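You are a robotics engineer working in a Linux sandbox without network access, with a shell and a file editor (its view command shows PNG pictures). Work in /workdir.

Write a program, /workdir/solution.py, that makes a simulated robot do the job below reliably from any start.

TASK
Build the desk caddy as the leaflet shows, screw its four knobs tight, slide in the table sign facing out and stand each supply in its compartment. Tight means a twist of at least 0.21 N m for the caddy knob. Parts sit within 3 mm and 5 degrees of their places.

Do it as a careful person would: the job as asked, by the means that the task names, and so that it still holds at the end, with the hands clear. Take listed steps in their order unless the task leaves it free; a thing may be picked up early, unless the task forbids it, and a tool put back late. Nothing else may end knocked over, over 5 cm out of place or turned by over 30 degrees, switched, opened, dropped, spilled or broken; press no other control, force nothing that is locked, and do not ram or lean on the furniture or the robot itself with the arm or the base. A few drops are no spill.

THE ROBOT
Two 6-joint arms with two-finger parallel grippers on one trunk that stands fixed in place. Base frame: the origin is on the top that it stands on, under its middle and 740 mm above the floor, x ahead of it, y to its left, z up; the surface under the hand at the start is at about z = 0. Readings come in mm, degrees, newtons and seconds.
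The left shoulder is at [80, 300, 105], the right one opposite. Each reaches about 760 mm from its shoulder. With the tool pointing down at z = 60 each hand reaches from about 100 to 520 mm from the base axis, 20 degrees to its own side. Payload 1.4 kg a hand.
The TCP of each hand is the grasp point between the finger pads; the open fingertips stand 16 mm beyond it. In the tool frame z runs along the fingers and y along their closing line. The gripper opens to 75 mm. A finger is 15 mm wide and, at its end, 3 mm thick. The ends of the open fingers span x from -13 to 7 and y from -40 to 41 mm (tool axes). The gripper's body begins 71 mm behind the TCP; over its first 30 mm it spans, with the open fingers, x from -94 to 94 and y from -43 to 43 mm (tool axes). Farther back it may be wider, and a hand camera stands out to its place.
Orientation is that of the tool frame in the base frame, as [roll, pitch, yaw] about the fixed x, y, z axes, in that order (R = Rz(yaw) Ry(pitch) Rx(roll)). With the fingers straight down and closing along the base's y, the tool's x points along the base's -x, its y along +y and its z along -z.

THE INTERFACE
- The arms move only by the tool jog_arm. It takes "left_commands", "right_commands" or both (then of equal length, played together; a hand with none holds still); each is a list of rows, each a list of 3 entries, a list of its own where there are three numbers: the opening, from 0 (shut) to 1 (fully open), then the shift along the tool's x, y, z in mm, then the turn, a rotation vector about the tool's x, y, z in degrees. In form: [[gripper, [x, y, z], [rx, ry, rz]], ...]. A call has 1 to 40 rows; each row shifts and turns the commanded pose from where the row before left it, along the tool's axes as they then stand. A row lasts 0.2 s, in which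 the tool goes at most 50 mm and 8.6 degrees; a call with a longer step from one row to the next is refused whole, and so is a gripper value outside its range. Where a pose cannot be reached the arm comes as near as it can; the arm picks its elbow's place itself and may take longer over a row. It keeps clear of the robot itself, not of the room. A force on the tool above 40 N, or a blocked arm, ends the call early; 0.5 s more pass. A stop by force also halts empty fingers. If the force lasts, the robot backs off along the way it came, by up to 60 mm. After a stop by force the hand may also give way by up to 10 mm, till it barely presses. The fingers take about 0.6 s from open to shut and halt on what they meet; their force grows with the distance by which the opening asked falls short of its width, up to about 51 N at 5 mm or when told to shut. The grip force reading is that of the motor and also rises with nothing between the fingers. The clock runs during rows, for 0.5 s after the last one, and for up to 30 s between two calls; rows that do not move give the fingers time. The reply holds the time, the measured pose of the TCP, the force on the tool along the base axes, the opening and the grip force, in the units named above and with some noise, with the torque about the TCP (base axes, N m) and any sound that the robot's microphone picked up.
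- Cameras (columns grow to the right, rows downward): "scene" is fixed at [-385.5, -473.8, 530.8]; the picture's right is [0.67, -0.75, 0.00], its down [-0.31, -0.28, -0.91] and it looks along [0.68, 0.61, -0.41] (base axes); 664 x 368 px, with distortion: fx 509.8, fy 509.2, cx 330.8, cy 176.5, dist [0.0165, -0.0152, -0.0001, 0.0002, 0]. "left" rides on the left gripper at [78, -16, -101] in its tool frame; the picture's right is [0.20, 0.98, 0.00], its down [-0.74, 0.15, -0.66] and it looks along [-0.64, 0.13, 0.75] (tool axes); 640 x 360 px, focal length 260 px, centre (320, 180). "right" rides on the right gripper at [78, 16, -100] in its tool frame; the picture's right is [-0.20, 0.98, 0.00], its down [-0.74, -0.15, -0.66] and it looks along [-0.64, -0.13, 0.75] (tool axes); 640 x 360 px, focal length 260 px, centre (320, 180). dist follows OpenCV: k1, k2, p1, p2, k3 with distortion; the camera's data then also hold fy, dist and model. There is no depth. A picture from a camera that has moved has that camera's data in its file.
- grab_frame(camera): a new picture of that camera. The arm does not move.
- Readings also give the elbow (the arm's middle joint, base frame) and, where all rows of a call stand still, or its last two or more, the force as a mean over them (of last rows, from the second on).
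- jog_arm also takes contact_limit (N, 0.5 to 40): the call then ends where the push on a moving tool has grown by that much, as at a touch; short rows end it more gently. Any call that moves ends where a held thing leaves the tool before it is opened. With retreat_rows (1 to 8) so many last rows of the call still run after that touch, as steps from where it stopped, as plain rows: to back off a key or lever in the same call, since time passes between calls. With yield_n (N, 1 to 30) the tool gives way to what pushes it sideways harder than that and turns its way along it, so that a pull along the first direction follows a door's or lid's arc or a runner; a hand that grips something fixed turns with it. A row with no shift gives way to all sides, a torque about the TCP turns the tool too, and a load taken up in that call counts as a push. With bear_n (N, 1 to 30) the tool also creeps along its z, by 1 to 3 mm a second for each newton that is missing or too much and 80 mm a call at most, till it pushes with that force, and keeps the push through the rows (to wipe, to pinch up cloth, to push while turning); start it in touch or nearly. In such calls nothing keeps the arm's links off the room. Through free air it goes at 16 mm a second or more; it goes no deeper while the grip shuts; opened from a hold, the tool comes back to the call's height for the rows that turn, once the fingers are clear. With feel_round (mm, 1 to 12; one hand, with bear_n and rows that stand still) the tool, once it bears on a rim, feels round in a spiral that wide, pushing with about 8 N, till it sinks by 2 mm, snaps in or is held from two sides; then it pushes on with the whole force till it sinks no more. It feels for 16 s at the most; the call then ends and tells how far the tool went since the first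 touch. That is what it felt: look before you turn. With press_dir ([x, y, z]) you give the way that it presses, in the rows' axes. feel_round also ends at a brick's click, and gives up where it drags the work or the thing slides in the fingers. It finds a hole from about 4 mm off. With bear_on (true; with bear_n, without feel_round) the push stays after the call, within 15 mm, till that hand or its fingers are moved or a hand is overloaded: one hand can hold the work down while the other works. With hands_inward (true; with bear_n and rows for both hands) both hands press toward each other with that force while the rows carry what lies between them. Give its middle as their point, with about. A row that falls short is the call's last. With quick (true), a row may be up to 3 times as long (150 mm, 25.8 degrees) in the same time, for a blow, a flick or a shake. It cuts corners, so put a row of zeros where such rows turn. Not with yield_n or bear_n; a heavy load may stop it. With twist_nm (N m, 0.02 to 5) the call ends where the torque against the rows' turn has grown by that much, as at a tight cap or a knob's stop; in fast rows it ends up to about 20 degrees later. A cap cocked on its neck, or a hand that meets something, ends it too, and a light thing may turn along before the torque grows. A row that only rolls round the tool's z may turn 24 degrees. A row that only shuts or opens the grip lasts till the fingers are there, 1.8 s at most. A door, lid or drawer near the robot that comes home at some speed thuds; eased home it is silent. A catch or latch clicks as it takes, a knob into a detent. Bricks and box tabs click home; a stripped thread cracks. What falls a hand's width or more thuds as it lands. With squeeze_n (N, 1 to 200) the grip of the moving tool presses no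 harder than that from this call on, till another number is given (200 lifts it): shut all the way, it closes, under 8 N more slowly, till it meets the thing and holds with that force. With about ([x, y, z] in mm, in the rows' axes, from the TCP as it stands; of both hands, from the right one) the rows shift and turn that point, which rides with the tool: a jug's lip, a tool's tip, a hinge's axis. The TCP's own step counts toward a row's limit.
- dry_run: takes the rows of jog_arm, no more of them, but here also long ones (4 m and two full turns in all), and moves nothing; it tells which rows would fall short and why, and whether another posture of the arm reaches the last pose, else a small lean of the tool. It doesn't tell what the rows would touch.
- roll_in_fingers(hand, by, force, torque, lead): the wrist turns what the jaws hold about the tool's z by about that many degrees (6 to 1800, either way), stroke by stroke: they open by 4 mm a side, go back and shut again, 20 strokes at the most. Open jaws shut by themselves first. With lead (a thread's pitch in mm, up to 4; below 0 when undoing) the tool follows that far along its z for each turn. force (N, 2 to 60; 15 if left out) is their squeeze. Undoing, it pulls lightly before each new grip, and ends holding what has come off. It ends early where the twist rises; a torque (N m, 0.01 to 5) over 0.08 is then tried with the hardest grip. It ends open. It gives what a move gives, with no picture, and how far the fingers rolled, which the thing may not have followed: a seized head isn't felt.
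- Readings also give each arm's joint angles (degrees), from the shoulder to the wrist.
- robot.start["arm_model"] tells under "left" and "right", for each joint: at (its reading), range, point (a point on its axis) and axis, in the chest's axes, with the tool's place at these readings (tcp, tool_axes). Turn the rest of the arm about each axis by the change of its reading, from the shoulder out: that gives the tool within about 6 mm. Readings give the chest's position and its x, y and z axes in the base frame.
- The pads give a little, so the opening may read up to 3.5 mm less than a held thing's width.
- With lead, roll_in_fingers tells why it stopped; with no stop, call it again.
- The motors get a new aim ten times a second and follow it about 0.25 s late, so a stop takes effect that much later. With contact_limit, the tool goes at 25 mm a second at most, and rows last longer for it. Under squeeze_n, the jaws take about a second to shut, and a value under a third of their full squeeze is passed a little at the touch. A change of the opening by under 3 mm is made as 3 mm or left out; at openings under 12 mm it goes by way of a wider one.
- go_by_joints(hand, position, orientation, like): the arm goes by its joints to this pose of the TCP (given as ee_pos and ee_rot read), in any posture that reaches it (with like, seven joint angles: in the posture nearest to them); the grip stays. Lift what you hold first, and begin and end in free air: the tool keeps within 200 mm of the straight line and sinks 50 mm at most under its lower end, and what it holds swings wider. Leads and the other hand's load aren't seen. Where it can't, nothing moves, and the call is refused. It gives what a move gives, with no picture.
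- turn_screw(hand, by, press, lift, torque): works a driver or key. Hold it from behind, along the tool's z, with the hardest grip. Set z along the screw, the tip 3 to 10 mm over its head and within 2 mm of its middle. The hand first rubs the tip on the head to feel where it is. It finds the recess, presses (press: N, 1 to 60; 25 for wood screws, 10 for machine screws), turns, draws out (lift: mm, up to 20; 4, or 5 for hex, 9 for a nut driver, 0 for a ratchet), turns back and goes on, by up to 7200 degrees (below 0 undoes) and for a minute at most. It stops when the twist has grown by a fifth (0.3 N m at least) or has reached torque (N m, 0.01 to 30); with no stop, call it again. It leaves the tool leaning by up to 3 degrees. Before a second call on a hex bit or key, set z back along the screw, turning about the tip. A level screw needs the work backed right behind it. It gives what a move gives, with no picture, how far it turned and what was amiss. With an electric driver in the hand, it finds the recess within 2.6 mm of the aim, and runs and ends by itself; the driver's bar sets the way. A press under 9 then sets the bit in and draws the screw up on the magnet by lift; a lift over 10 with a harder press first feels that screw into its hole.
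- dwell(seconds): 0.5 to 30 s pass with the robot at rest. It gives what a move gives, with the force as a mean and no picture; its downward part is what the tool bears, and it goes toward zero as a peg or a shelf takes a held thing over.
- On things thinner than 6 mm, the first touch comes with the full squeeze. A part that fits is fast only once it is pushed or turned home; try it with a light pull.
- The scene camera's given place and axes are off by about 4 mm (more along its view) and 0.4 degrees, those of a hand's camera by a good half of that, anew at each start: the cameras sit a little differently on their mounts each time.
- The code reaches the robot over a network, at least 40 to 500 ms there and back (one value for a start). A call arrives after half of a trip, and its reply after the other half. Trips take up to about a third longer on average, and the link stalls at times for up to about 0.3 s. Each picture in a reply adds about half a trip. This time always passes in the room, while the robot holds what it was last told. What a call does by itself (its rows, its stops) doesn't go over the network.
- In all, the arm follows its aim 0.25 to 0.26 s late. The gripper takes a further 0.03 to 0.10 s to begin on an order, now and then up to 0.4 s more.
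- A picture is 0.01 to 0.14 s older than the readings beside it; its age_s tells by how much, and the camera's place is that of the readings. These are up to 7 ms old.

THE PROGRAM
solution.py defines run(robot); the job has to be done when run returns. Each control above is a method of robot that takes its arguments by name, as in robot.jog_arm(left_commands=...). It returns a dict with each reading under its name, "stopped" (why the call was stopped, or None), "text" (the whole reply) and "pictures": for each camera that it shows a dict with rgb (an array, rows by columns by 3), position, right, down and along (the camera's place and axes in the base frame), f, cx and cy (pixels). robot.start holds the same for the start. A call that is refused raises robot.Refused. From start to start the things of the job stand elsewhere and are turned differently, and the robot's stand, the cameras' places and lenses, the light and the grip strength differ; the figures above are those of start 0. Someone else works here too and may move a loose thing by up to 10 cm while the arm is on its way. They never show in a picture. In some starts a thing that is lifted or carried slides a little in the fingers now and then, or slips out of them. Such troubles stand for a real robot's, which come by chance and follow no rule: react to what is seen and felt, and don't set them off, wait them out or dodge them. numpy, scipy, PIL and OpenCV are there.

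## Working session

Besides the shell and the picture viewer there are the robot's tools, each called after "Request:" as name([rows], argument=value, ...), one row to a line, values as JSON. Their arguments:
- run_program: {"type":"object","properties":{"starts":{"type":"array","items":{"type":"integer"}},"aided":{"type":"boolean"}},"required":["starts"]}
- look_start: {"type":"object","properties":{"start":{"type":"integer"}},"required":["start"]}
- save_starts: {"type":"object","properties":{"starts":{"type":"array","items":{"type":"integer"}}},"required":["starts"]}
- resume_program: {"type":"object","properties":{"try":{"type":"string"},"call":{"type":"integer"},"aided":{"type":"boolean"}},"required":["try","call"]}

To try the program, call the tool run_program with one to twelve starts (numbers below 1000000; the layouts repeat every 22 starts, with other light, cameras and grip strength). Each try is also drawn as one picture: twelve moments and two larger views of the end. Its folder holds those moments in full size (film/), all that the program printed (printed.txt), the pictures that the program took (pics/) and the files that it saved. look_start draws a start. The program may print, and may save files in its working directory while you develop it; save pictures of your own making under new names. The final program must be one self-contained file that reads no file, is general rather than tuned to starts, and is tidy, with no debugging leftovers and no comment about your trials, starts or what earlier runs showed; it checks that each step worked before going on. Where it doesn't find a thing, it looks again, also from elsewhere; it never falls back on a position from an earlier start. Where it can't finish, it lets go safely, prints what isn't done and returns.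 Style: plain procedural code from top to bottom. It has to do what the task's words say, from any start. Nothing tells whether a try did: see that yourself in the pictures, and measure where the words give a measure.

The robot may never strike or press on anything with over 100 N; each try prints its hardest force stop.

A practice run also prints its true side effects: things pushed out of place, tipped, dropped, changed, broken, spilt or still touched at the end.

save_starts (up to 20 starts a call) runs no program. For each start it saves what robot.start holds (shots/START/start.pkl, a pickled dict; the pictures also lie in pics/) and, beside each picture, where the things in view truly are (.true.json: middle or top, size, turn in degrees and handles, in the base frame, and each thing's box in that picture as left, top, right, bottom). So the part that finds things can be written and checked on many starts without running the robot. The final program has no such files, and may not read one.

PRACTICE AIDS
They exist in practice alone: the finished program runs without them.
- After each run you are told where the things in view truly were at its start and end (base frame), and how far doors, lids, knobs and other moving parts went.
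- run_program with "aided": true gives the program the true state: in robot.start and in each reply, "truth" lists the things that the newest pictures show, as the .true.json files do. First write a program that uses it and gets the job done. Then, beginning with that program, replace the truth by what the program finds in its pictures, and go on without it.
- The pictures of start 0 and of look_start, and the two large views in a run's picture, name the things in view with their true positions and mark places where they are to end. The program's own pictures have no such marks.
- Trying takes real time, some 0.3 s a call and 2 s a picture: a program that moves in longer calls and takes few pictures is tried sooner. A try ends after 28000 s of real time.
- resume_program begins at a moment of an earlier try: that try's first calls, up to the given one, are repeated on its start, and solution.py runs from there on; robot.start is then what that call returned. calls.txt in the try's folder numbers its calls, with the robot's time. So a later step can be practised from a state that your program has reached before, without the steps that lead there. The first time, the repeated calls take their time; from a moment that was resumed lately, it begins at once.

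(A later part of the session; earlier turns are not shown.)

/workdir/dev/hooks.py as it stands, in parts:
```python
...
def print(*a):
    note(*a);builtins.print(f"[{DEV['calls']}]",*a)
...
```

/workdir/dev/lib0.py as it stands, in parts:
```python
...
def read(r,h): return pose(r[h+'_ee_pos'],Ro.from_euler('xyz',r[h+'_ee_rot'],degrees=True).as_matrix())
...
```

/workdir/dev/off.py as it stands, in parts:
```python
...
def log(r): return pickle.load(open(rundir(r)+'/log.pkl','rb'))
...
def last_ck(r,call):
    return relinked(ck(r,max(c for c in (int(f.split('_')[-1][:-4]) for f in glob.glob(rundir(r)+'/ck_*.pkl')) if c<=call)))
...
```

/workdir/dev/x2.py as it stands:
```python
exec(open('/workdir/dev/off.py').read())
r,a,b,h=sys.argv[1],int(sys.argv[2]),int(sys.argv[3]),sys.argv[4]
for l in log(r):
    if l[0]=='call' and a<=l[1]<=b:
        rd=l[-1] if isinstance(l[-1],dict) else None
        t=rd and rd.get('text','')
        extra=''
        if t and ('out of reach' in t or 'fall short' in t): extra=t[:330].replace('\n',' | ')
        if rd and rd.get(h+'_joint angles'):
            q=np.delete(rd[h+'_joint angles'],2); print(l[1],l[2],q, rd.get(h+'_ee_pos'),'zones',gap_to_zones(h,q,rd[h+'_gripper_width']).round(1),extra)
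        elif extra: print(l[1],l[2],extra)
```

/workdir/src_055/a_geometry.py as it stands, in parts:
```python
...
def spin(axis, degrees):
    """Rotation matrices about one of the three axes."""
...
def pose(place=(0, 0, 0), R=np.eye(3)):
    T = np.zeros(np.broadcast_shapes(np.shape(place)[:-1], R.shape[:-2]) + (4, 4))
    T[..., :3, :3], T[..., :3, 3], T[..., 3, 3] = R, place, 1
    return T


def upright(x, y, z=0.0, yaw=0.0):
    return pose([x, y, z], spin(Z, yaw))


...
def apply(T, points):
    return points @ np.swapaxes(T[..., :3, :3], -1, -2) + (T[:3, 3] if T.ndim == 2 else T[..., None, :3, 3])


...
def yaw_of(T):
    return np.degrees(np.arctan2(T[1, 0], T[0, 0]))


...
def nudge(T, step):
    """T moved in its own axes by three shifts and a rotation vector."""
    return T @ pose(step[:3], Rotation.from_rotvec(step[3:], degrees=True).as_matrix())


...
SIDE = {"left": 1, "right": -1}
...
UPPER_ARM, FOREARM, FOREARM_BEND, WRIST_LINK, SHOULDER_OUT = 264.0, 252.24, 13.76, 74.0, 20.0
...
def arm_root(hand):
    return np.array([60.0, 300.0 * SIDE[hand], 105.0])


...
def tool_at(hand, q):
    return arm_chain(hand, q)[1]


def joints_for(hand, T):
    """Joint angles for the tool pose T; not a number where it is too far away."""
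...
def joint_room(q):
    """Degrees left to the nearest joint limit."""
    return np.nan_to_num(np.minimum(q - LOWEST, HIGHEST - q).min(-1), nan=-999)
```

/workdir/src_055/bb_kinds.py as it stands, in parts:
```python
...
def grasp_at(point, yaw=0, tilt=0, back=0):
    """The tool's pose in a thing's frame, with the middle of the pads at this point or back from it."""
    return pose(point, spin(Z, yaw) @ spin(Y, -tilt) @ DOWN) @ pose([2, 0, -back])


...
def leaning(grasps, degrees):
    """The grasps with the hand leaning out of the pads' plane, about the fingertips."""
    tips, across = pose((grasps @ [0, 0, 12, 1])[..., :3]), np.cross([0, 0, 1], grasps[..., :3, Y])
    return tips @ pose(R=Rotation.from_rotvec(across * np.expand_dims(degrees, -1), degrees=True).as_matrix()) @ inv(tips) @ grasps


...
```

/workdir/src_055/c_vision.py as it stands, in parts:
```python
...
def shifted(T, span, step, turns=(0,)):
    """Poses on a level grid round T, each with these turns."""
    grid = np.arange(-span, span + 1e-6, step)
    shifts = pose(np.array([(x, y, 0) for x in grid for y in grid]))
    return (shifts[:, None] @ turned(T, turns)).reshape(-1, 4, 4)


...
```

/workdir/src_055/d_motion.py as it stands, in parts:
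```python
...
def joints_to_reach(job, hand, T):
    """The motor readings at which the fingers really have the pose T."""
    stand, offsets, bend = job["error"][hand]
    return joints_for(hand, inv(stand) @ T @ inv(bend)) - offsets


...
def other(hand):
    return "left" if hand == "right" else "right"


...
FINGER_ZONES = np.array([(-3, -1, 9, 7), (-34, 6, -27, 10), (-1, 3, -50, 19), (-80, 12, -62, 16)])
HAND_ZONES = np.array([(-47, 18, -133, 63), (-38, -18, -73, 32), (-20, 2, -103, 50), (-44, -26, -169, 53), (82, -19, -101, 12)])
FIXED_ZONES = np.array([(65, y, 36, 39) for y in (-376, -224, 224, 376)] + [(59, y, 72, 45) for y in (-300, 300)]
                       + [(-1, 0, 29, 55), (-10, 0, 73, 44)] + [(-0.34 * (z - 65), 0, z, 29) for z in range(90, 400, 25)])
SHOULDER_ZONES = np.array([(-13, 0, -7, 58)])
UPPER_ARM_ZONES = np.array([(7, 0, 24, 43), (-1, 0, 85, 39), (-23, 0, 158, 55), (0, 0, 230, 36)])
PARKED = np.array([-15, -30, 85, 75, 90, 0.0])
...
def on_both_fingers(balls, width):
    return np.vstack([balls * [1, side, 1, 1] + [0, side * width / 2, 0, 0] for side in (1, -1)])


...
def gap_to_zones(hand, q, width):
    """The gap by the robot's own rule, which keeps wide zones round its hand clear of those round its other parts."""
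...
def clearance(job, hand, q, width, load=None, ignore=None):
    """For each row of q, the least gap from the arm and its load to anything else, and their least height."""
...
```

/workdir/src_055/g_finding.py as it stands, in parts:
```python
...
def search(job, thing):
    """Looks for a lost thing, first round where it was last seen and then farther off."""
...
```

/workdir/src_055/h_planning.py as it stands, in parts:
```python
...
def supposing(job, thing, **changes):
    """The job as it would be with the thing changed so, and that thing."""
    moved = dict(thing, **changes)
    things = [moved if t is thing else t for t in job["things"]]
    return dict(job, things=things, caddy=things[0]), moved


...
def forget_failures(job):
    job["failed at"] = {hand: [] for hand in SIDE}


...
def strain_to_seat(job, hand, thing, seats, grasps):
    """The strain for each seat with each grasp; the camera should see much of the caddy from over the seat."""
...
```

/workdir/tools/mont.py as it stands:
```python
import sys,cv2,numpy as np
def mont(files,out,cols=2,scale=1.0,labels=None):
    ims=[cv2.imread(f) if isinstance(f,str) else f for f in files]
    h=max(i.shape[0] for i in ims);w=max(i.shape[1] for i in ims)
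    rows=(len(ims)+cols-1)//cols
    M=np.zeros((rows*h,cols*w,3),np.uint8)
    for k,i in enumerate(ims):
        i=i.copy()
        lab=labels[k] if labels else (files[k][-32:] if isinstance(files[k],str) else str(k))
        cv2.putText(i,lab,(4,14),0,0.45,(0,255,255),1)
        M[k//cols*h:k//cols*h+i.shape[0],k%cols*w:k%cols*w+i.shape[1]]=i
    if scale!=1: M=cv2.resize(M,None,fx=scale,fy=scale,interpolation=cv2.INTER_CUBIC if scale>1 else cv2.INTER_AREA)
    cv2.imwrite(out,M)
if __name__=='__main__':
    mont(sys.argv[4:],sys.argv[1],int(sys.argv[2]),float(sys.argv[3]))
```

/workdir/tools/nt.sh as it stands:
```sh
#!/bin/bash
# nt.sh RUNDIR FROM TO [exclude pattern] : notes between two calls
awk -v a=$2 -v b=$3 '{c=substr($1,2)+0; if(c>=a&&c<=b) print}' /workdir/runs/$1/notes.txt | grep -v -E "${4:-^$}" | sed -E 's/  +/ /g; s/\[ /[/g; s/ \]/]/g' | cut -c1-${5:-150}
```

```bash
cd /workdir && cat > dev/y13.py <<'EOF'
exec(open('/workdir/dev/off.py').read())
import re
def dry_cases(r):
    """for each dry run: hand, width, postures along it, first bad row"""
    out=[];aim={};width={}
    for l in log(r):
        if l[0]=='drive': 
            if len(l[4]): aim[l[2]]=l[4][-1]
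        if l[0]=='call':
            for h in SIDE:
                if h+'_gripper_width' in l[4]: width[h]=l[4][h+'_gripper_width']
            if l[2]=='dry_run':
                h=list(l[3])[0].split('_')[0];rows=l[3][h+'_commands'];t=l[4]['text']
                if h not in aim: continue
                T=tool_at(h,aim[h]);P=[T]
                for o,s,rv in rows: P.append(nudge(P[-1],np.r_[s,rv]))
                m=re.search(r'\(row (\d+): ([^;]*); short by ([\d.]+)',t)
                out.append((l[1],h,width[h],rows[0][0]*75,joints_for(h,np.array(P)),m and (int(m[1]),m[2],float(m[3]))))
    return out
if __name__=='__main__' and 'y13' in sys.argv[0]:
  for r in sys.argv[1:]:
    for c,h,w,w2,Q,m in dry_cases(r):
        g=gap_to_zones(h,Q,w)
        if m: print(r,c,h,'w',w,round(w2),m[0],m[1][13:],m[2],'zones',g[max(0,m[0]-2):m[0]+2].round(1),Q[m[0]].round(0))
        elif g.min()<1: print(r,c,h,'w',w,'passed with',g.min().round(1))
EOF
python3 dev/y13.py 055_start4{36,38,58,60,34,18,19,20} | cut -c1-190
```

```text
055_start436 1037 left w 38.4 passed with -7.5
055_start438 254 right w 36.5 44 31  meet the other arm 20.0 zones [38.4 20.3 18.2] [95. 39. 58. 71. 98. 36.]
055_start438 255 right w 36.5 44 28  meet the other arm 18.0 zones [20.3 18.  12.3] [95. 37. 58. 71. 99. 36.]
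055_start438 256 right w 36.5 44 18  meet the other arm 14.0 zones [28.7 17.4 15. ] [95. 39. 57. 71. 99. 37.]
055_start438 1109 right w 14.1 14 4  meet the robot's body 8.0 zones [10.1  8.1  0.6 12.9] [ 49. -14. 142.  77. 103. -35.]
055_start438 1156 right w 47.1 14 18  meet the robot's body 7.0 zones [59.3 30.6  2.2] [-44. -32. 134.  81.  94.  47.]
055_start438 1157 right w 47.1 14 21  meet the robot's body 11.0 zones [64.5 33.2  2.2] [-44. -32. 134.  81.  94.  47.]
055_start438 1158 right w 47.1 14 25  meet the robot's body 9.0 zones [58.8 30.3  2.2] [-44. -32. 134.  81.  94.  47.]
055_start438 1159 right w 47.1 14 21  meet the robot's body 11.0 zones [64.5 33.2  2.2] [-44. -32. 134.  81.  94.  47.]
055_start438 1160 right w 47.1 14 27  meet the robot's body 5.0 zones [69.9 36.8  4.3] [-44. -32. 134.  81.  94.  47.]
055_start438 1161 right w 47.1 14 25  meet the robot's body 9.0 zones [58.8 30.3  2.2] [-44. -32. 134.  81.  94.  47.]
055_start438 1162 right w 47.1 14 20  meet the robot's body 5.0 zones [74.1 40.5  4.3] [-44. -32. 134.  81.  94.  47.]
055_start438 1163 right w 47.1 14 28  meet the robot's body 6.0 zones [66.2 35.   4.3] [-44. -32. 134.  81.  94.  47.]
055_start438 1164 right w 47.1 14 29  meet the robot's body 10.0 zones [64.7 33.3  2.2] [-44. -32. 134.  81.  94.  47.]
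055_start438 1165 right w 47.1 14 17  meet the robot's body 7.0 zones [33.3 17.4  2.2] [-44. -32. 134.  81.  94.  47.]
055_start438 1170 right w 14.8 14 4  meet the robot's body 8.0 zones [13.1 13.5  6.1 30.4] [-56. -16. 140.  75.  81.  33.]
055_start438 1191 right w 14.1 14 3  meet the robot's body 5.0 zones [14.5 14.1  5.2 14.2] [-46. -14. 141.  77.  83.  44.]
055_start458 1111 left w 13.9 14 3  meet the robot's body 6.0 zones [13.5  9.7  0.7 24.7] [-59. -13. 142.  76.  79.  31.]
055_start458 1115 left w 13.9 14 4  meet the robot's body 4.0 zones [13.8 11.6  1.7 27.5] [-52. -16. 142.  75.  82.  40.]
055_start458 1156 left w 13.9 14 4  meet the robot's body 12.0 zones [13.1 11.4  1.9 28.1] [-50. -18. 142.  76.  81.  41.]
055_start460 972 left w 0.0 48 25  meet the other arm 25.0 zones [62.8 44.  34.  29.5] [100.  35.  54.  84.  90. -22.]
055_start420 904 left w 47.3 48 2  meet the robot's body 18.0 zones [12.6  5.  -1.5 11.9] [81. 55. 50. 61. 96. 18.]
055_start420 908 left w 47.3 48 2  meet the robot's body 18.0 zones [11.4  8.   3.3 15.2] [81. 53. 51. 60. 96. 18.]
055_start420 931 left w 47.4 48 2  meet the robot's body 4.0 zones [16.5 14.9  8.1 17.5] [ 79.  34.  91.  16.  83. -10.]
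055_start420 935 left w 47.4 48 2  meet the other arm 13.0 zones [10.1 13.1  3.  12.6] [81. 35. 89. 19. 93.  3.]
```

```bash
cd /workdir && cat > dev/y14.py <<'EOF'
exec(open('/workdir/dev/off.py').read())
for r,c in (('055_start458',1107),('055_start438',1037),('055_start460',1167),('055_start436',1090)):
  job=last_ck(r,c);forget_failures(job);job['troubles']=0
  s=[t for t in job['things'] if t['name']=='table sign'][0];s['steepest']=60
  hand=min(SIDE,key=lambda h:np.linalg.norm(arm_root(h)-s['pose'][:3,3]))
  print(r,s['pose'][:3,3],yaw_of(s['pose']).round(),hand)
  bare=dict(job,things=[job['caddy'],s]+[t for t in job['things'][1:] if t['state']=='built'])
  goals=shifted(job['caddy']['pose'],70,70,range(-180,180,30))
  for yaw in (0,180):
   for x,z in ((17,41),(20,44)):
    for tilt in (-28,-34,-40,-46,-52):
      Gs=np.array([leaning(upright(0,0,0,yaw)@grasp_at([x,0,z],0,tilt,16),lean) for lean in (-5,0,5)]);q=joints_to_reach(job,hand,s['pose']@Gs)
      g=clearance(supposing(dict(bare,things=[s]),s,margin=-9)[0],hand,q,14)[0]+2
      seat=np.array([strain_to_seat(supposing(bare,job['caddy'],pose=P)[0],hand,s,s['seats'],Gs[1:2])[0,0] for P in goals])
      print('  yaw',yaw,'x',x,'tilt',tilt,'room',joint_room(q).round(0),'zones',gap_to_zones(hand,q,14).round(0),'clear',g.round(0),'seat ok',np.isfinite(seat).sum(),'of',len(seat),'best',seat.min().round(1))
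EOF
python3 dev/y14.py | cut -c1-200
```

```text
055_start458 [140.48 293.13   5.  ] -90.0 left
  yaw 0 x 17 tilt -28 room [5. 6. 7.] zones [-11.   0.   4.] clear [-11.   0.   4.] seat ok 22 of 108 best 0.9
  yaw 0 x 17 tilt -34 room [6. 7. 8.] zones [-13.  -4.   6.] clear [-13.  -4.   6.] seat ok 18 of 108 best 1.5
  yaw 0 x 17 tilt -40 room [8. 8. 9.] zones [-15.  -6.   3.] clear [-15.  -6.   3.] seat ok 0 of 108 best inf
  yaw 0 x 17 tilt -46 room [ 9. 10. 11.] zones [-16.  -8.   1.] clear [-16.  -8.   1.] seat ok 0 of 108 best inf
  yaw 0 x 17 tilt -52 room [11. 11. 11.] zones [-15.  -8.   0.] clear [-15.  -8.   0.] seat ok 0 of 108 best inf
  yaw 0 x 20 tilt -28 room [6. 7. 8.] zones [-11.  -0.   6.] clear [-11.  -0.   6.] seat ok 20 of 108 best 0.9
  yaw 0 x 20 tilt -34 room [7. 8. 9.] zones [-13.  -3.   7.] clear [-13.  -3.   7.] seat ok 15 of 108 best 1.3
  yaw 0 x 20 tilt -40 room [ 9.  9. 10.] zones [-14.  -5.   4.] clear [-14.  -5.   4.] seat ok 12 of 108 best 1.7
  yaw 0 x 20 tilt -46 room [10. 11. 10.] zones [-15.  -7.   2.] clear [-15.  -7.   2.] seat ok 0 of 108 best inf
  yaw 0 x 20 tilt -52 room [11. 10. 10.] zones [-14.  -7.   1.] clear [-14.  -7.   1.] seat ok 0 of 108 best inf
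  yaw 180 x 17 tilt -28 room [6. 5. 3.] zones [ 2. -1. -5.] clear [ 2. -1. -5.] seat ok 24 of 108 best 1.0
  yaw 180 x 17 tilt -34 room [7. 6. 5.] zones [ 5.  2. -2.] clear [ 5.  2. -2.] seat ok 23 of 108 best 1.5
  yaw 180 x 17 tilt -40 room [8. 7. 6.] zones [8. 5. 2.] clear [8. 5. 2.] seat ok 0 of 108 best inf
  yaw 180 x 17 tilt -46 room [9. 8. 7.] zones [10.  8.  6.] clear [10.  8.  6.] seat ok 0 of 108 best inf
  yaw 180 x 17 tilt -52 room [10.  9.  9.] zones [8. 8. 8.] clear [8. 8. 8.] seat ok 0 of 108 best inf
  yaw 180 x 20 tilt -28 room [7. 6. 4.] zones [ 4.  1. -3.] clear [ 4.  1. -3.] seat ok 23 of 108 best 1.0
  yaw 180 x 20 tilt -34 room [8. 7. 6.] zones [7. 4. 0.] clear [7. 4. 0.] seat ok 23 of 108 best 1.4
  yaw 180 x 20 tilt -40 room [9. 8. 7.] zones [9. 7. 4.] clear [9. 7. 4.] seat ok 20 of 108 best 1.8
  yaw 180 x 20 tilt -46 room [10.  9.  8.] zones [11. 10.  7.] clear [11. 10.  7.] seat ok 0 of 108 best inf
  yaw 180 x 20 tilt -52 room [10. 10. 10.] zones [9. 9. 9.] clear [9. 9. 9.] seat ok 0 of 108 best inf
055_start438 [ 140.32 -304.38    5.  ] -90.0 right
  yaw 0 x 17 tilt -28 room [5. 7. 8.] zones [-1.  3.  7.] clear [-1.  3.  7.] seat ok 23 of 108 best 1.0
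  yaw 0 x 17 tilt -34 room [7. 8. 9.] zones [ 3.  6. 10.] clear [ 3.  6. 10.] seat ok 20 of 108 best 1.5
  yaw 0 x 17 tilt -40 room [ 8.  9. 10.] zones [ 7. 10. 13.] clear [ 7. 10. 13.] seat ok 0 of 108 best inf
  yaw 0 x 17 tilt -46 room [10. 10. 10.] zones [10. 11. 11.] clear [10. 11. 11.] seat ok 0 of 108 best inf
  yaw 0 x 17 tilt -52 room [10. 10.  9.] zones [9. 9. 9.] clear [9. 9. 9.] seat ok 0 of 108 best inf
  yaw 0 x 20 tilt -28 room [6. 8. 9.] zones [1. 5. 9.] clear [1. 5. 9.] seat ok 21 of 108 best 1.1
  yaw 0 x 20 tilt -34 room [ 8.  9. 10.] zones [ 5.  8. 12.] clear [ 5.  8. 12.] seat ok 19 of 108 best 1.4
  yaw 0 x 20 tilt -40 room [ 9. 10. 10.] zones [ 9. 12. 15.] clear [ 9. 12. 15.] seat ok 13 of 108 best 1.7
  yaw 0 x 20 tilt -46 room [10. 10.  9.] zones [11. 12. 13.] clear [11. 12. 13.] seat ok 0 of 108 best inf
  yaw 0 x 20 tilt -52 room [9. 9. 8.] zones [10. 10. 10.] clear [10. 10. 10.] seat ok 0 of 108 best inf
  yaw 180 x 17 tilt -28 room [7. 6. 5.] zones [ 6.  2. -2.] clear [ 6.  2. -2.] seat ok 23 of 108 best 1.0
  yaw 180 x 17 tilt -34 room [8. 7. 6.] zones [ 9.  5. -5.] clear [ 9.  5. -5.] seat ok 22 of 108 best 1.5
  yaw 180 x 17 tilt -40 room [9. 8. 7.] zones [11.  2. -8.] clear [11.  2. -8.] seat ok 0 of 108 best inf
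  yaw 180 x 17 tilt -46 room [10.  9.  8.] zones [  9.  -0. -10.] clear [  9.  -0. -10.] seat ok 0 of 108 best inf
  yaw 180 x 17 tilt -52 room [ 9. 10. 10.] zones [  7.  -2. -11.] clear [  7.  -2. -11.] seat ok 0 of 108 best inf
  yaw 180 x 20 tilt -28 room [8. 7. 6.] zones [ 8.  4. -1.] clear [ 8.  4. -1.] seat ok 23 of 108 best 1.0
  yaw 180 x 20 tilt -34 room [9. 8. 7.] zones [10.  6. -5.] clear [10.  6. -5.] seat ok 20 of 108 best 1.4
  yaw 180 x 20 tilt -40 room [10.  9.  8.] zones [13.  3. -7.] clear [13.  3. -7.] seat ok 18 of 108 best 1.8
  yaw 180 x 20 tilt -46 room [ 9. 10.  9.] zones [10.  1. -9.] clear [10.  1. -9.] seat ok 0 of 108 best inf
  yaw 180 x 20 tilt -52 room [ 8.  9. 10.] zones [ 9. -1. -9.] clear [ 9. -1. -9.] seat ok 0 of 108 best inf
055_start460 [ 139.02 -306.08    5.  ] -90.0 right
  yaw 0 x 17 tilt -28 room [5. 6. 8.] zones [-3.  1.  5.] clear [-3.  1.  5.] seat ok 15 of 108 best 0.9
  yaw 0 x 17 tilt -34 room [6. 8. 9.] zones [1. 4. 8.] clear [1. 4. 8.] seat ok 12 of 108 best 1.5
  yaw 0 x 17 tilt -40 room [ 8.  9. 10.] zones [ 4.  7. 10.] clear [ 4.  7. 10.] seat ok 0 of 108 best inf
  yaw 0 x 17 tilt -46 room [ 9. 10. 10.] zones [8. 9. 9.] clear [8. 9. 9.] seat ok 0 of 108 best inf
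  yaw 0 x 17 tilt -52 room [10. 10.  9.] zones [7. 7. 7.] clear [7. 7. 7.] seat ok 0 of 108 best inf
  yaw 0 x 20 tilt -28 room [6. 7. 9.] zones [-0.  3.  7.] clear [-0.  3.  7.] seat ok 13 of 108 best 0.9
  yaw 0 x 20 tilt -34 room [ 7.  9. 10.] zones [ 3.  6. 10.] clear [ 3.  6. 10.] seat ok 11 of 108 best 1.3
  yaw 0 x 20 tilt -40 room [ 9. 10. 10.] zones [ 7. 10. 12.] clear [ 7. 10. 12.] seat ok 11 of 108 best 1.7
  yaw 0 x 20 tilt -46 room [10.  9.  9.] zones [ 9. 10. 11.] clear [ 9. 10. 11.] seat ok 0 of 108 best inf
  yaw 0 x 20 tilt -52 room [9. 9. 8.] zones [8. 8. 8.] clear [8. 8. 8.] seat ok 0 of 108 best inf
  yaw 180 x 17 tilt -28 room [6. 5. 4.] zones [ 3. -1. -5.] clear [ 3. -1. -5.] seat ok 22 of 108 best 1.0
  yaw 180 x 17 tilt -34 room [7. 6. 5.] zones [ 5.  2. -7.] clear [ 5.  2. -7.] seat ok 19 of 108 best 1.5
  yaw 180 x 17 tilt -40 room [8. 7. 6.] zones [  8.  -0. -11.] clear [  8.  -0. -11.] seat ok 0 of 108 best inf
  yaw 180 x 17 tilt -46 room [9. 9. 8.] zones [  7.  -3. -13.] clear [  7.  -3. -13.] seat ok 0 of 108 best inf
  yaw 180 x 17 tilt -52 room [ 9. 10.  9.] zones [  4.  -5. -14.] clear [  4.  -5. -14.] seat ok 0 of 108 best inf
  yaw 180 x 20 tilt -28 room [7. 6. 5.] zones [ 5.  1. -3.] clear [ 5.  1. -3.] seat ok 20 of 108 best 1.0
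  yaw 180 x 20 tilt -34 room [8. 7. 6.] zones [ 7.  4. -7.] clear [ 7.  4. -7.] seat ok 18 of 108 best 1.4
  yaw 180 x 20 tilt -40 room [9. 8. 7.] zones [ 10.   0. -10.] clear [ 10.   0. -10.] seat ok 14 of 108 best 1.8
  yaw 180 x 20 tilt -46 room [9. 9. 9.] zones [  8.  -2. -12.] clear [  8.  -2. -12.] seat ok 0 of 108 best inf
  yaw 180 x 20 tilt -52 room [ 8.  9. 10.] zones [  6.  -4. -12.] clear [  6.  -4. -12.] seat ok 0 of 108 best inf
055_start436 [139.55 294.16   5.  ] -90.0 left
  yaw 0 x 17 tilt -28 room [5. 6. 7.] zones [-11.  -1.   2.] clear [-11.  -1.   2.] seat ok 28 of 108 best 0.9
  yaw 0 x 17 tilt -34 room [6. 7. 8.] zones [-14.  -4.   5.] clear [-14.  -4.   5.] seat ok 27 of 108 best 1.5
  yaw 0 x 17 tilt -40 room [7. 8. 9.] zones [-16.  -7.   3.] clear [-16.  -7.   3.] seat ok 0 of 108 best inf
  yaw 0 x 17 tilt -46 room [ 9.  9. 10.] zones [-17.  -9.   0.] clear [-17.  -9.   0.] seat ok 0 of 108 best inf
  yaw 0 x 17 tilt -52 room [10. 11. 11.] zones [-16.  -9.  -1.] clear [-16.  -9.  -1.] seat ok 0 of 108 best inf
  yaw 0 x 20 tilt -28 room [6. 7. 8.] zones [-11.  -1.   4.] clear [-11.  -1.   4.] seat ok 27 of 108 best 0.9
  yaw 0 x 20 tilt -34 room [7. 8. 9.] zones [-14.  -4.   6.] clear [-14.  -4.   6.] seat ok 25 of 108 best 1.4
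  yaw 0 x 20 tilt -40 room [ 8.  9. 10.] zones [-16.  -6.   3.] clear [-16.  -6.   3.] seat ok 23 of 108 best 1.8
  yaw 0 x 20 tilt -46 room [10. 10. 10.] zones [-16.  -8.   1.] clear [-16.  -8.   1.] seat ok 0 of 108 best inf
  yaw 0 x 20 tilt -52 room [11. 10. 10.] zones [-15.  -8.   0.] clear [-15.  -8.   0.] seat ok 0 of 108 best inf
  yaw 180 x 17 tilt -28 room [6. 4. 3.] zones [ 2. -2. -6.] clear [ 2. -2. -6.] seat ok 28 of 108 best 0.9
  yaw 180 x 17 tilt -34 room [6. 5. 4.] zones [ 4.  1. -2.] clear [ 4.  1. -2.] seat ok 28 of 108 best 1.5
  yaw 180 x 17 tilt -40 room [7. 7. 6.] zones [7. 4. 1.] clear [7. 4. 1.] seat ok 0 of 108 best inf
  yaw 180 x 17 tilt -46 room [9. 8. 7.] zones [9. 7. 5.] clear [9. 7. 5.] seat ok 0 of 108 best inf
  yaw 180 x 17 tilt -52 room [10.  9.  8.] zones [8. 8. 8.] clear [8. 8. 8.] seat ok 0 of 108 best inf
  yaw 180 x 20 tilt -28 room [7. 5. 4.] zones [ 4. -0. -4.] clear [ 4. -0. -4.] seat ok 29 of 108 best 0.9
  yaw 180 x 20 tilt -34 room [7. 6. 5.] zones [ 6.  3. -0.] clear [ 6.  3. -0.] seat ok 25 of 108 best 1.4
  yaw 180 x 20 tilt -40 room [8. 8. 7.] zones [9. 6. 3.] clear [9. 6. 3.] seat ok 22 of 108 best 1.7
  yaw 180 x 20 tilt -46 room [9. 9. 8.] zones [11.  9.  6.] clear [11.  9.  6.] seat ok 0 of 108 best inf
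  yaw 180 x 20 tilt -52 room [10. 10.  9.] zones [8. 8. 8.] clear [8. 8. 8.] seat ok 0 of 108 best inf
```

```bash
cd /workdir && cat > dev/y15.py <<'EOF'
exec(open('/workdir/dev/off.py').read())
for r,a,b,h in (('055_start436',1099,1105,'left'),('055_start458',1163,1169,'left'),('055_start458',1124,1129,'left'),('055_start460',1176,1182,'right')):
    print(r)
    for l in log(r):
        if l[0]=='call' and a<=l[1]<=b and l[2]=='jog_arm': rd=l[4];print('  ',l[1],len(l[3][h+'_commands']),rd[h+'_ee_pos'],rd[h+'_ee_rot'],rd[h+'_wrist_force'],rd[h+'_moment'],rd[h+'_gripper_width'],rd[h+'_finger_force'])
EOF
python3 dev/y15.py; awk '/before table sign/{f=1} /before glue bottle/{f=0} f' runs/055_start438/notes.txt | grep -E "direct|choice|width|Trouble|in hand|at grasp" | sed -E 's/  +/ /g; s/\[ /[/g; s/ \]/]/g' | cut -c1-150 | tail -n +33 | head -20;  for r in 436 458; do grep "in hand table sign" runs/055_start$r/notes.txt | sed -E 's/  +/ /g; s/\[ /[/g; s/ \]/]/g' | cut -c1-150 | head -5; done
```

```text
055_start436
   1099 4 [137.2, 325.4, 57.8] [176.1, -32.3, -86.2] [0.5, 3.0, 0.4] [-0.04, 0.02, -0.07] 14.3 0.0
   1101 6 [139.8, 325.3, 58.3] [177.3, -32.3, -86.5] [-0.6, 1.9, -0.4] [-0.06, 0.01, -0.22] 2.0 53.1
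   1102 3 [140.8, 326.1, 72.5] [177.0, -32.2, -86.2] [-1.1, 0.9, -2.2] [0.09, -0.11, -0.01] 2.0 53.3
   1103 5 [159.1, 333.7, 85.6] [176.6, -32.0, -86.3] [-2.4, -1.1, -0.7] [0.07, -0.03, -0.1] 2.0 52.6
055_start458
   1163 4 [137.6, 325.2, 59.7] [176.2, -32.9, -86.2] [-0.2, 2.8, 0.1] [-0.01, -0.01, -0.05] 13.9 0.1
   1165 6 [139.6, 325.1, 59.5] [177.5, -32.7, -86.7] [0.3, 3.5, -0.1] [-0.11, 0.03, -0.21] 2.0 53.0
   1166 3 [140.4, 326.0, 73.6] [177.4, -32.4, -86.6] [-0.2, 0.4, -2.1] [0.07, -0.1, -0.05] 2.0 53.2
   1167 5 [160.2, 327.1, 87.8] [177.3, -28.8, -86.7] [-1.5, 0.1, -1.7] [0.11, -0.01, -0.06] 2.0 53.0
055_start458
   1124 4 [138.8, 326.4, 57.5] [171.4, -32.2, -83.5] [-0.3, 2.4, 0.7] [-0.03, 0.09, -0.03] 13.9 0.0
   1126 6 [140.6, 326.4, 57.4] [173.0, -32.6, -84.7] [-0.1, 1.7, 2.3] [-0.03, -0.16, -0.07] 2.7 13.3
   1127 3 [142.6, 329.1, 68.8] [172.6, -31.9, -84.1] [0.2, -0.6, -3.9] [0.14, -0.13, -0.12] 2.4 6.5
   1128 5 [161.9, 332.0, 84.6] [172.1, -28.0, -84.8] [-0.5, 0.8, -1.4] [0.1, -0.02, -0.09] 0.0 40.6
   1129 3 [162.0, 331.5, 102.2] [172.0, -28.1, -84.9] [-2.3, 0.8, -2.2] [0.08, -0.02, -0.02] 0.0 40.7
055_start460
   1176 4 [142.2, -284.0, 62.4] [170.1, -21.5, -86.1] [2.8, -1.9, 3.5] [-0.02, 0.1, 0.03] 14.3 0.2
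   1178 6 [144.0, -284.5, 62.0] [170.7, -21.7, -86.3] [0.2, 0.5, 1.7] [0.07, -0.1, 0.06] 3.1 12.2
   1179 3 [146.3, -286.0, 74.3] [171.6, -22.1, -86.2] [0.9, -1.3, -4.4] [0.08, -0.17, 0.02] 2.7 6.7
   1180 5 [155.6, -300.2, 89.3] [168.5, -7.1, -89.5] [-1.8, 1.8, -2.4] [-0.04, 0.02, -0.06] 2.0 53.0
[1166 1741s] direct table sign 7.05
[1166 1741s] choice building_plans build right table sign 22.0 [0. -58.45 38.] -180.0
[1170 1751s] direct table sign 7.86
[1170 1751s] choice building_plans build right table sign 24.06 [0. -58.45 38.] -180.0
[1174 1761s] direct table sign inf
[1174 1761s] choice building_plans slide_caddy right blue wall 10.0 [207.18 -143.02 0.14] -14.97
[1182 1778s] width 7.6 8.8
[1187 1786s] direct table sign 8.62
[1187 1786s] choice building_plans build right table sign 24.06 [0. -58.45 38.] 0.0
[1191 1800s] direct table sign 8.22
[1191 1800s] choice building_plans build right table sign 34.0 [0. -58.45 38.] 0.0
[1201 1816s] at grasp [-0.29 0.46 -1.37 -0.87 1.04 -0.05]
[1202 1819s] width 1.9 3.0
[1205 1821s] in hand table sign 0.82 0.82 [0.49 -0.06 -0.13 0.25 0.23 -0.28] [0.49 -0.06 -0.13 0.25 0.23 -0.28]
[1209 1831s] in hand table sign 0.82 0.82 [-0.52 0.29 -0.52 0.29 0.46 -0.01] [-0.03 0.23 -0.65 0.54 0.69 -0.29]
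[1212 1836s] in hand table sign 0.81 0.81 [-0.26 0.07 -0.2 0.06 0.14 -0.1] [-0.03 0.16 -0.59 0.46 0.6 -0.38]
[1214 1838s] in hand table sign 0.83 0.83 [-0. 0.03 -0.11 0.04 -0.09 -0.06] [-0.03 0.19 -0.7 0.5 0.52 -0.34]
[1104 1827s] in hand table sign 0.83 0.83 [0.05 0.13 -0.27 0.25 -0.31 0.55] [0.05 0.13 -0.27 0.25 -0.31 0.55]
[1107 1834s] in hand table sign 0.88 0.88 [0.38 0.03 -0.02 -0.07 -0.39 -0.08] [0.42 0.16 -0.29 0.19 -0.7 0.46]
[1110 1839s] in hand table sign 0.82 0.82 [0.07 0.03 0.12 -0.04 -0.09 -0.12] [0.3 0.18 -0.16 0.18 -0.6 0.38]
[1112 1842s] in hand table sign 0.84 0.84 [-0.07 0.12 0.06 0.14 0.1 -0.04] [0.23 0.28 -0.21 0.32 -0.49 0.42]
[1168 2164s] in hand table sign 0.83 0.83 [-0.55 0.25 0.33 0.41 0.54 0.39] [-0.55 0.25 0.33 0.41 0.54 0.39]
[1171 2171s] in hand table sign 0.73 0.73 [0.69 0.06 -0.65 0.08 -0.65 0.06] [0.13 0.32 -0.33 0.49 -0.1 0.44]
[1174 2176s] in hand table sign 0.81 0.81 [0.48 0.03 -0.22 0.05 -0.53 0.01] [0.27 0.32 -0.22 0.5 -0.31 0.42]
```

```bash
cd /workdir && bash tools/nt.sh 055_start418 985 1062 "lag|settle|signs|locate" 150 | head -60; python3 dev/x2.py 055_start418 998 1043 left | grep "reach\|short" | cut -c1-420; python3 dev/x2.py 055_start418 998 1043 right | grep "reach\|short" | cut -c1-420 | head -3
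```

```text
[988 1559s] width 26.1 27.6
[989 1562s] turn 238.0 False 0.11 [2.5, -3.0, 6.3] 26.1 19.34 [0.07, 0.16] [-0.04 -0.18] [0.06 1.46 0.07 -0.77 -0.22 -122.28]
[993 1570s] width 26.2 27.6
[994 1571s] turn 0.0 False 0.0 [-1.2, 0.5, 10.7] 26.2 19.81 [0.08, -0.31] [-0.12 -0.48] [-2.17 2.2 0.49 -0.92 -0.84 -0.05]
[995 1580s] STOPPED jog_arm stopped in row 25 (left hand): the torque grew by the amount asked; the commanded pose is now the measured one
[995 1580s] turn 238.0 True -0.08 [-1.5, 0.6, 0.4] 26.1 21.21 [0.03, 0.01] [-0.12 -0.48] [1.3 0.71 -0.89 1.38 0.58 163.98]
[999 1587s] width 26.7 27.6
[1000 1588s] Trouble: a pose is out of reach
[1002 1590s] Trouble: a pose is out of reach
[1002 1590s] CHECKPOINT before knob
[1002 1590s] choice tightening_plans tighten left knob 32
[1007 1594s] reach miss [5.55 -12.76 -13.41 0.22 -4.19 -0.74]
[1009 1596s] reach miss [-0.18 0.07 0.53 -0.42 0.04 -0.07]
[1011 1601s] width 26.2 27.6
[1012 1602s] turn 0.0 False -0.05 [5.0, 1.6, 11.6] 26.2 20.05 [0.05, -0.1] [-0.12 -0.49] [-0.9 1.03 1.84 -0.8 -1.22 -0.23]
[1013 1603s] STOPPED jog_arm stopped in row 2 (left hand): the torque grew by the amount asked; the commanded pose is now the measured one
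[1013 1603s] turn 217.0 True -0.17 [1.8, -1.2, 1.4] 26.2 21.62 [-0.09, -0.03] [-0.12 -0.49] [0.94 -3.45 0.28 -0.11 -0.18 0.9]
[1018 1609s] width 26.0 27.6
[1019 1610s] Trouble: a pose is out of reach
[1021 1612s] Trouble: a pose is out of reach
[1021 1612s] CHECKPOINT before knob
[1021 1612s] choice tightening_plans tighten left knob 14
[1026 1616s] CHECKPOINT before knob
[1026 1616s] choice tightening_plans tighten left knob 10
[1030 1618s] reach miss [-1.84 0.49 -13.09 0.06 0.4 -0.36]
[1032 1621s] reach miss [-0.11 0.08 -0.66 -0.07 0.01 0.37]
[1034 1625s] width 26.4 27.6
[1035 1626s] turn 0.0 False -0.02 [3.5, 1.6, 12.2] 26.4 18.83 [-0.09, -0.23] [-0.13 -0.48] [-0.19 1.89 1.41 -0.83 0.11 0.27]
[1036 1627s] STOPPED jog_arm stopped in row 3 (left hand): the torque grew by the amount asked; the commanded pose is now the measured one
[1036 1627s] turn 63.0 True -0.06 [-0.2, -2.2, 0.4] 26.4 19.72 [-0.01, 0.14] [-0.13 -0.48] [1. -1.49 0.52 -0.13 0.34 3.47]
[1041 1633s] width 26.4 27.6
[1042 1634s] Trouble: a pose is out of reach
[1044 1637s] CHECKPOINT before knob
[1044 1637s] choice tightening_plans slide_caddy left yellow wall 10.0 [222.41 210.94 -0.7] 161.14
[1049 1644s] reach miss [-0.52 2.7 -34.66 -0.48 0.78 -3.3]
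[1051 1647s] reach miss [0.13 -0.49 -1.8 0.08 -0.28 0.03]
[1053 1651s] width 7.5 8.8
[1058 1658s] CHECKPOINT before knob
[1058 1658s] choice tightening_plans tighten left knob 31
[1062 1666s] reach miss [0.25 -1.52 -12.4 0.24 0.66 -0.24]
1000 jog_arm [ 13.1 -31.4 135.   80.   89.7 105.1] [177.8, 228.1, 90.6] zones 24.8 t: 1587.8 | left_ee_pos: [177.8, 228.1, 90.6] | left_ee_rot: [176.5, 0.7, -88.0] | left_wrist_force: [4.0, 3.5, 15.0] | left_moment: [-0.09, -0.18, -0.12] | left_gripper_width: 26.7 | left_finger_force: 50.8 | left_joint angles: [13.1, -31.4, 0.0, 135.0, 80.0, 89.7, 105.1] | left_elbow: [-54.9, 326.9, 330.0] | left hand out of reach, a
1002 jog_arm [ 13.2 -29.3 134.   85.2  91.8 105.3] [161.7, 237.9, 91.2] zones 14.9 t: 1590.4 | left_ee_pos: [161.7, 237.9, 91.2] | left_ee_rot: [171.0, 4.3, -88.3] | left_wrist_force: [0.5, 1.6, -3.3] | left_moment: [-0.05, -0.11, -0.03] | left_gripper_width: 38.9 | left_finger_force: 0.9 | left_joint angles: [13.2, -29.3, 0.0, 134.0, 85.2, 91.8, 105.3] | left_elbow: [-46.0, 324.9, 334.9] | left hand out of reach, ap
1019 jog_arm [ 12.2 -32.3 135.5  79.6  89.6  88.1] [165.7, 231.0, 91.3] zones 22.7 t: 1610.0 | left_ee_pos: [165.7, 231.0, 91.3] | left_ee_rot: [177.3, -0.5, -104.1] | left_wrist_force: [4.9, 0.1, 13.5] | left_moment: [0.0, -0.05, -0.14] | left_gripper_width: 26.0 | left_finger_force: 51.0 | left_joint angles: [12.2, -32.3, 0.0, 135.5, 79.6, 89.6, 88.1] | left_elbow: [-58.9, 326.0, 328.0] | left hand out of reach, ap
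1021 jog_arm [ 12.2 -30.6 133.3  86.1  91.9  88.3] [148.9, 241.5, 98.1] zones 11.8 t: 1612.5 | left_ee_pos: [148.9, 241.5, 98.1] | left_ee_rot: [171.0, 1.6, -104.2] | left_wrist_force: [-0.3, 0.8, -2.8] | left_moment: [-0.11, -0.03, 0.05] | left_gripper_width: 38.1 | left_finger_force: 0.7 | left_joint angles: [12.2, -30.6, 0.0, 133.3, 86.1, 91.9, 88.3] | left_elbow: [-52.2, 324.0, 332.0] | left hand out of reach, ap
1042 jog_arm [ 15.4 -29.2 134.   78.3  88.6  50.9] [149.2, 235.5, 93.5] zones 22.5 t: 1634.0 | left_ee_pos: [149.2, 235.5, 93.5] | left_ee_rot: [178.6, -3.0, -144.4] | left_wrist_force: [3.7, 2.2, 14.4] | left_moment: [-0.15, -0.3, 0.03] | left_gripper_width: 26.4 | left_finger_force: 51.1 | left_joint angles: [15.4, -29.2, 0.0, 134.0, 78.3, 88.6, 50.9] | left_elbow: [-45.0, 329.1, 334.9] | left hand out of reach, ap
1000 jog_arm [-13.9 -30.2  84.5  75.5  91.1   0.9] [260.9, -352.3, 337.7] zones 125.4 t: 1587.8 | left_ee_pos: [177.8, 228.1, 90.6] | left_ee_rot: [176.5, 0.7, -88.0] | left_wrist_force: [4.0, 3.5, 15.0] | left_moment: [-0.09, -0.18, -0.12] | left_gripper_width: 26.7 | left_finger_force: 50.8 | left_joint angles: [13.1, -31.4, 0.0, 135.0, 80.0, 89.7, 105.1] | left_elbow: [-54.9, 326.9, 330.0] | left hand out of reach
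1002 jog_arm [-13.9 -30.2  84.5  75.5  91.1   0.9] [260.9, -352.3, 337.7] zones 125.4 t: 1590.4 | left_ee_pos: [161.7, 237.9, 91.2] | left_ee_rot: [171.0, 4.3, -88.3] | left_wrist_force: [0.5, 1.6, -3.3] | left_moment: [-0.05, -0.11, -0.03] | left_gripper_width: 38.9 | left_finger_force: 0.9 | left_joint angles: [13.2, -29.3, 0.0, 134.0, 85.2, 91.8, 105.3] | left_elbow: [-46.0, 324.9, 334.9] | left hand out of reach,
1019 jog_arm [-14.  -30.2  84.4  75.5  91.1   0.9] [260.9, -352.8, 338.0] zones 125.6 t: 1610.0 | left_ee_pos: [165.7, 231.0, 91.3] | left_ee_rot: [177.3, -0.5, -104.1] | left_wrist_force: [4.9, 0.1, 13.5] | left_moment: [0.0, -0.05, -0.14] | left_gripper_width: 26.0 | left_finger_force: 51.0 | left_joint angles: [12.2, -32.3, 0.0, 135.5, 79.6, 89.6, 88.1] | left_elbow: [-58.9, 326.0, 328.0] | left hand out of reach,
```

```bash
cd /workdir && cat > dev/y16.py <<'EOF'
exec(open('/workdir/dev/off.py').read())
import re
for r in sys.argv[1:]:
    for l in log(r):
        if l[0]=='call' and l[2]=='jog_arm' and 'out of reach' in l[4]['text']:
            h=list(l[3])[0].split('_')[0];t=l[4]['text'];q=np.delete(l[4][h+'_joint angles'],2)
            print(r,l[1],h,len(l[3][h+'_commands']),q,l[4][h+'_ee_pos'],'w',l[4][h+'_gripper_width'],'zones',gap_to_zones(h,q,l[4][h+'_gripper_width']).round(1),t[t.index('out of reach'):].split('\n')[0][:200])
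EOF
python3 dev/y16.py 055_start4{36,38,58,60,34,18,19,20} | cut -c1-330
```

```text
055_start436 1033 left 36 [ -23.   -38.3  137.4   79.9   89.5 -107.6] [159.6, 386.3, 92.4] w 26.5 zones 12.9 out of reach, approached as far as the arm can: row 35 (row 35: the arm would meet the robot's body; short by 1.0 mm and 4.0 degrees)
055_start436 1035 left 4 [ -24.   -36.9  133.    87.4   84.5 -109.4] [151.3, 368.4, 105.8] w 38.4 zones 13.1 out of reach, approached as far as the arm can: row 3 (row 3: joint 4 at its end (1 is at the shoulder); short by 3.0 mm and 0.0 degrees)
055_start460 997 left 9 [83.6 19.8 85.  70.5 90.9 38.2] [74.4, -47.6, 105.8] w 26.2 zones 4.0 out of reach, approached as far as the arm can: row 2 (row 2: the arm would meet the robot's body; short by 3.0 mm and 1.0 degrees)
055_start418 1000 left 5 [ 13.1 -31.4 135.   80.   89.7 105.1] [177.8, 228.1, 90.6] w 26.7 zones 24.8 out of reach, approached as far as the arm can: row 2 (row 2: the arm would meet the robot's body; short by 4.0 mm and 1.0 degrees)
055_start418 1002 left 4 [ 13.2 -29.3 134.   85.2  91.8 105.3] [161.7, 237.9, 91.2] w 38.9 zones 14.9 out of reach, approached as far as the arm can: row 2 (row 2: joint 4 at its end (1 is at the shoulder); short by 3.0 mm and 0.0 degrees)
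055_start418 1019 left 5 [ 12.2 -32.3 135.5  79.6  89.6  88.1] [165.7, 231.0, 91.3] w 26.0 zones 22.7 out of reach, approached as far as the arm can: row 2 (row 2: the arm would meet the robot's body; short by 6.0 mm and 2.0 degrees)
055_start418 1021 left 4 [ 12.2 -30.6 133.3  86.1  91.9  88.3] [148.9, 241.5, 98.1] w 38.1 zones 11.8 out of reach, approached as far as the arm can: row 3 (row 3: joint 4 at its end (1 is at the shoulder); short by 8.0 mm and 0.0 degrees)
055_start418 1042 left 4 [ 15.4 -29.2 134.   78.3  88.6  50.9] [149.2, 235.5, 93.5] w 26.4 zones 22.5 out of reach, approached as far as the arm can: row 1 (row 1: the arm would meet the robot's body; short by 4.0 mm and 1.0 degrees)
```

```bash
cd /workdir && cat > dev/y17.py <<'EOF'
exec(open('/workdir/dev/off.py').read())
import re
def terms(hand,q,width):
    own = np.vstack([on_both_fingers(FINGER_ZONES, width), HAND_ZONES * [1, SIDE[hand], 1, 1]]);c=apply(tool_at(hand,q),own[:,:3]);out=[(3*(150.5+0.23*q[1]-q[2]),'elbow')]
    Z_=[('fixed',FIXED_ZONES)]
    for arm, angles in ((hand, q), (other(hand), PARKED)):
        sh = pose(arm_root(arm), spin(Z, -SIDE[arm] * angles[..., 0])) @ pose([SHOULDER_OUT, 0, 0])
        for nm,frame, zones in (('sh',sh, SHOULDER_ZONES), ('ua',sh @ pose(R=spin(Y, angles[..., 1])), UPPER_ARM_ZONES)): Z_.append((nm+arm[0],np.c_[apply(frame,zones[:,:3]),zones[:,3]]))
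    for nm,B in Z_:
        d=np.linalg.norm(c[:,None]-B[:,:3],axis=2)-own[:,3:]-B[:,3];i,j=np.unravel_index(d.argmin(),d.shape);out.append((d.min(),nm,int(i),int(j)))
    return [(round(float(o[0]),1),)+o[1:] for o in sorted(out)[:2]]
if 'y17' in sys.argv[0]:
  for r in sys.argv[1:]:
    aim={}
    for l in log(r):
        if l[0]=='drive' and len(l[4]): aim[l[2]]=l[4][-1]
        if l[0]=='call' and l[2]=='jog_arm' and 'out of reach' in l[4]['text'] and 'meet' in l[4]['text']:
            h=list(l[3])[0].split('_')[0];t=l[4]['text'];P=[tool_at(h,aim[h])];w=l[4][h+'_gripper_width']
            for o,s,rv in l[3][h+'_commands']: P.append(nudge(P[-1],np.r_[s,rv]))
            Q=joints_for(h,np.array(P));k=int(re.search(r'\(row (\d+)',t)[1]);print(r,l[1],t[t.index('out of reach'):].split('\n')[0][45:200])
            for n in (k-1,k,len(Q)-1): print('   ',n,Q[n].round(1),P[n][:3,3].round(),terms(h,Q[n],w))
EOF
python3 dev/y17.py 055_start4{36,60,18} | cut -c1-230
```

```text
055_start436 1033 n: row 35 (row 35: the arm would meet the robot's body; short by 1.0 mm and 4.0 degrees)
    34 [ -23.3  -37.6  138.5   81.4   84.6 -105.6] [153. 369.  83.] [(8.4, 'ual', 9, 0), (9.9, 'elbow')]
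    35 [ -24.3  -39.   139.    82.7   84.7 -113.5] [151. 369.  83.] [(4.7, 'ual', 9, 0), (7.5, 'elbow')]
    36 [ -24.3  -39.   139.    82.7   84.7 -113.5] [151. 369.  83.] [(4.7, 'ual', 9, 0), (7.5, 'elbow')]
055_start460 997 n: row 2 (row 2: the arm would meet the robot's body; short by 3.0 mm and 1.0 degrees)
    1 [82.1 19.3 85.7 70.2 91.1 36.7] [ 84. -44. 106.] [(13.5, 'fixed', 12, 12), (123.6, 'uar', 11, 2)]
    2 [82.8 20.7 84.6 70.9 91.1 38.3] [ 80. -47. 103.] [(7.4, 'fixed', 12, 12), (116.6, 'uar', 11, 2)]
    9 [82.2 20.9 84.2 71.  91.  36.8] [ 84. -47. 103.] [(12.4, 'fixed', 12, 12), (118.0, 'uar', 11, 2)]
055_start418 1000 n: row 2 (row 2: the arm would meet the robot's body; short by 4.0 mm and 1.0 degrees)
    1 [ 12.6 -31.4 136.6  81.5  90.5 104.4] [166. 234.  84.] [(17.6, 'ual', 3, 0), (20.2, 'elbow')]
    2 [ 12.6 -30.3 138.2  83.9  92.4 104.3] [150. 244.  76.] [(5.2, 'shl', 1, 0), (8.4, 'ual', 3, 0)]
    5 [ 12.  -29.7 136.9  82.5  92.5 100.2] [158. 242.  79.] [(14.2, 'shl', 1, 0), (18.7, 'ual', 3, 0)]
055_start418 1019 n: row 2 (row 2: the arm would meet the robot's body; short by 6.0 mm and 2.0 degrees)
    1 [ 11.8 -31.8 136.6  80.9  90.4  87.3] [156. 236.  86.] [(19.8, 'shl', 1, 0), (19.9, 'elbow')]
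    2 [ 11.7 -31.  138.2  83.1  92.7  87.1] [141. 246.  78.] [(4.6, 'shl', 1, 0), (14.7, 'ual', 8, 0)]
    5 [ 11.8 -30.3 136.9  81.7  92.   83.4] [149. 243.  82.] [(14.3, 'shl', 1, 0), (19.9, 'elbow')]
055_start418 1042 n: row 1 (row 1: the arm would meet the robot's body; short by 4.0 mm and 1.0 degrees)
    0 [ 15.3 -29.5 133.3  77.9  87.7  50.4] [153. 233.  97.] [(26.7, 'ual', 2, 0), (28.8, 'shl', 2, 0)]
    1 [ 15.2 -28.  137.1  80.   91.4  50.5] [131. 250.  81.] [(3.8, 'ual', 2, 0), (3.9, 'shl', 2, 0)]
    4 [ 16.  -27.5 135.9  78.8  90.5  47.6] [138. 246.  84.] [(10.6, 'ual', 2, 0), (11.3, 'shl', 2, 0)]
```

```bash
cd /workdir && bash tools/nt.sh 055_start438 758 790 "signs" 150 | head -64
```

```text
[761 1105s] locate caddy 0.82 0.72 [17.33 10.21 -0.04 0.04 -0.23 -12.69]
[761 1105s] CHECKPOINT before knob
[761 1105s] direct knob 2.08
[761 1105s] choice building_plans build right knob 0.0 [-54. -54. 72.6] 30.0
[765 1114s] locate knob 0.95 0.94 [-2.09 -1.39 1.27 0.15 0.11 -0.]
[766 1114s] reach miss [0.11 -0.37 -11.39 0.13 -4.39 -0.01]
[767 1116s] lag [0.15 -0.08 -0.43 -0.24 0.28 0.34] [0.34 -0.73 1.24]
[768 1116s] locate knob 0.95 0.95 [0.12 0.7 0.74 -0.06 -0.07 0.]
[768 1116s] reach miss [0.47 -0.22 1.96 0.28 0.11 0.19]
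[769 1118s] settle [0.1 -0.76 -4.33 0.12 -0.3 -0.01]
[770 1119s] settle [0.78 -0.34 -4.66 0.02 -0. -0.02]
[770 1119s] Trouble: the hand does not settle over the knob
[771 1120s] CHECKPOINT before knob
[771 1120s] direct knob 3.77
[771 1120s] choice building_plans build right knob 0.0 [-54. -54. 72.6] -30.0
[774 1127s] locate knob 0.95 0.92 [0.3 2.23 0.92 -0.19 -0.01 -0.]
[775 1127s] reach miss [-1.99 -2.96 -12.74 -0.18 -3.95 0.21]
[776 1129s] lag [0.1 0.03 -0.63 -0.38 0.06 0.2] [0.55 -0.87 2.82]
[777 1129s] locate knob 0.94 0.94 [-0.65 -2.12 0.05 0.14 -0.04 -0.]
[777 1129s] reach miss [0.88 3.02 2.82 0.23 0.26 0.09]
[778 1130s] lag [-0.01 0.21 -0.08 0.04 0.17 0.29] [0.68 0.2 1.92]
[779 1130s] locate knob 0.92 0.93 [-0.03 0.13 0.03 0.07 0.22 -0.]
[779 1130s] reach miss [-0.07 -1.19 -0.88 0.14 -0.18 0.19]
[780 1132s] settle [4.58 -1.06 -13.13 -0.11 -0.29 -0.32]
[780 1132s] Trouble: the hand does not settle over the knob
[781 1133s] CHECKPOINT before knob
[781 1133s] direct knob 5.75
[781 1133s] choice building_plans relay right knob 20.0 [390.61 -320.21 0.] -73.47
[784 1144s] locate knob 0.86 0.89 [0.96 -0.1 -1.14 -0.12 -0.58 0.]
[785 1144s] reach miss [0.3 -0.36 -13.84 -0.14 1.05 0.21]
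[786 1146s] lag [0.16 0.23 -0.15 -0.01 0.16 0.03] [0.6 0.73 -0.98]
[787 1146s] locate knob 0.82 0.9 [-0.1 2.48 -0.56 0.07 0.05 -0.]
[787 1146s] reach miss [0.72 -2.91 -1.91 0.02 -0.18 0.09]
[788 1148s] lag [0.01 0.07 -0.56 -0.15 0.04 -0.05] [2.03 -0.49 2.15]
[789 1148s] locate knob 0.74 0.92 [0.69 0. -0.44 0.05 0.16 -0.]
[789 1148s] reach miss [2.68 1.79 1.92 -0.03 0.29 -0.04]
[790 1150s] lag [-0.01 -0.06 0.15 0.14 0.21 0.11] [-0.25 -0.59 -0.21]
```

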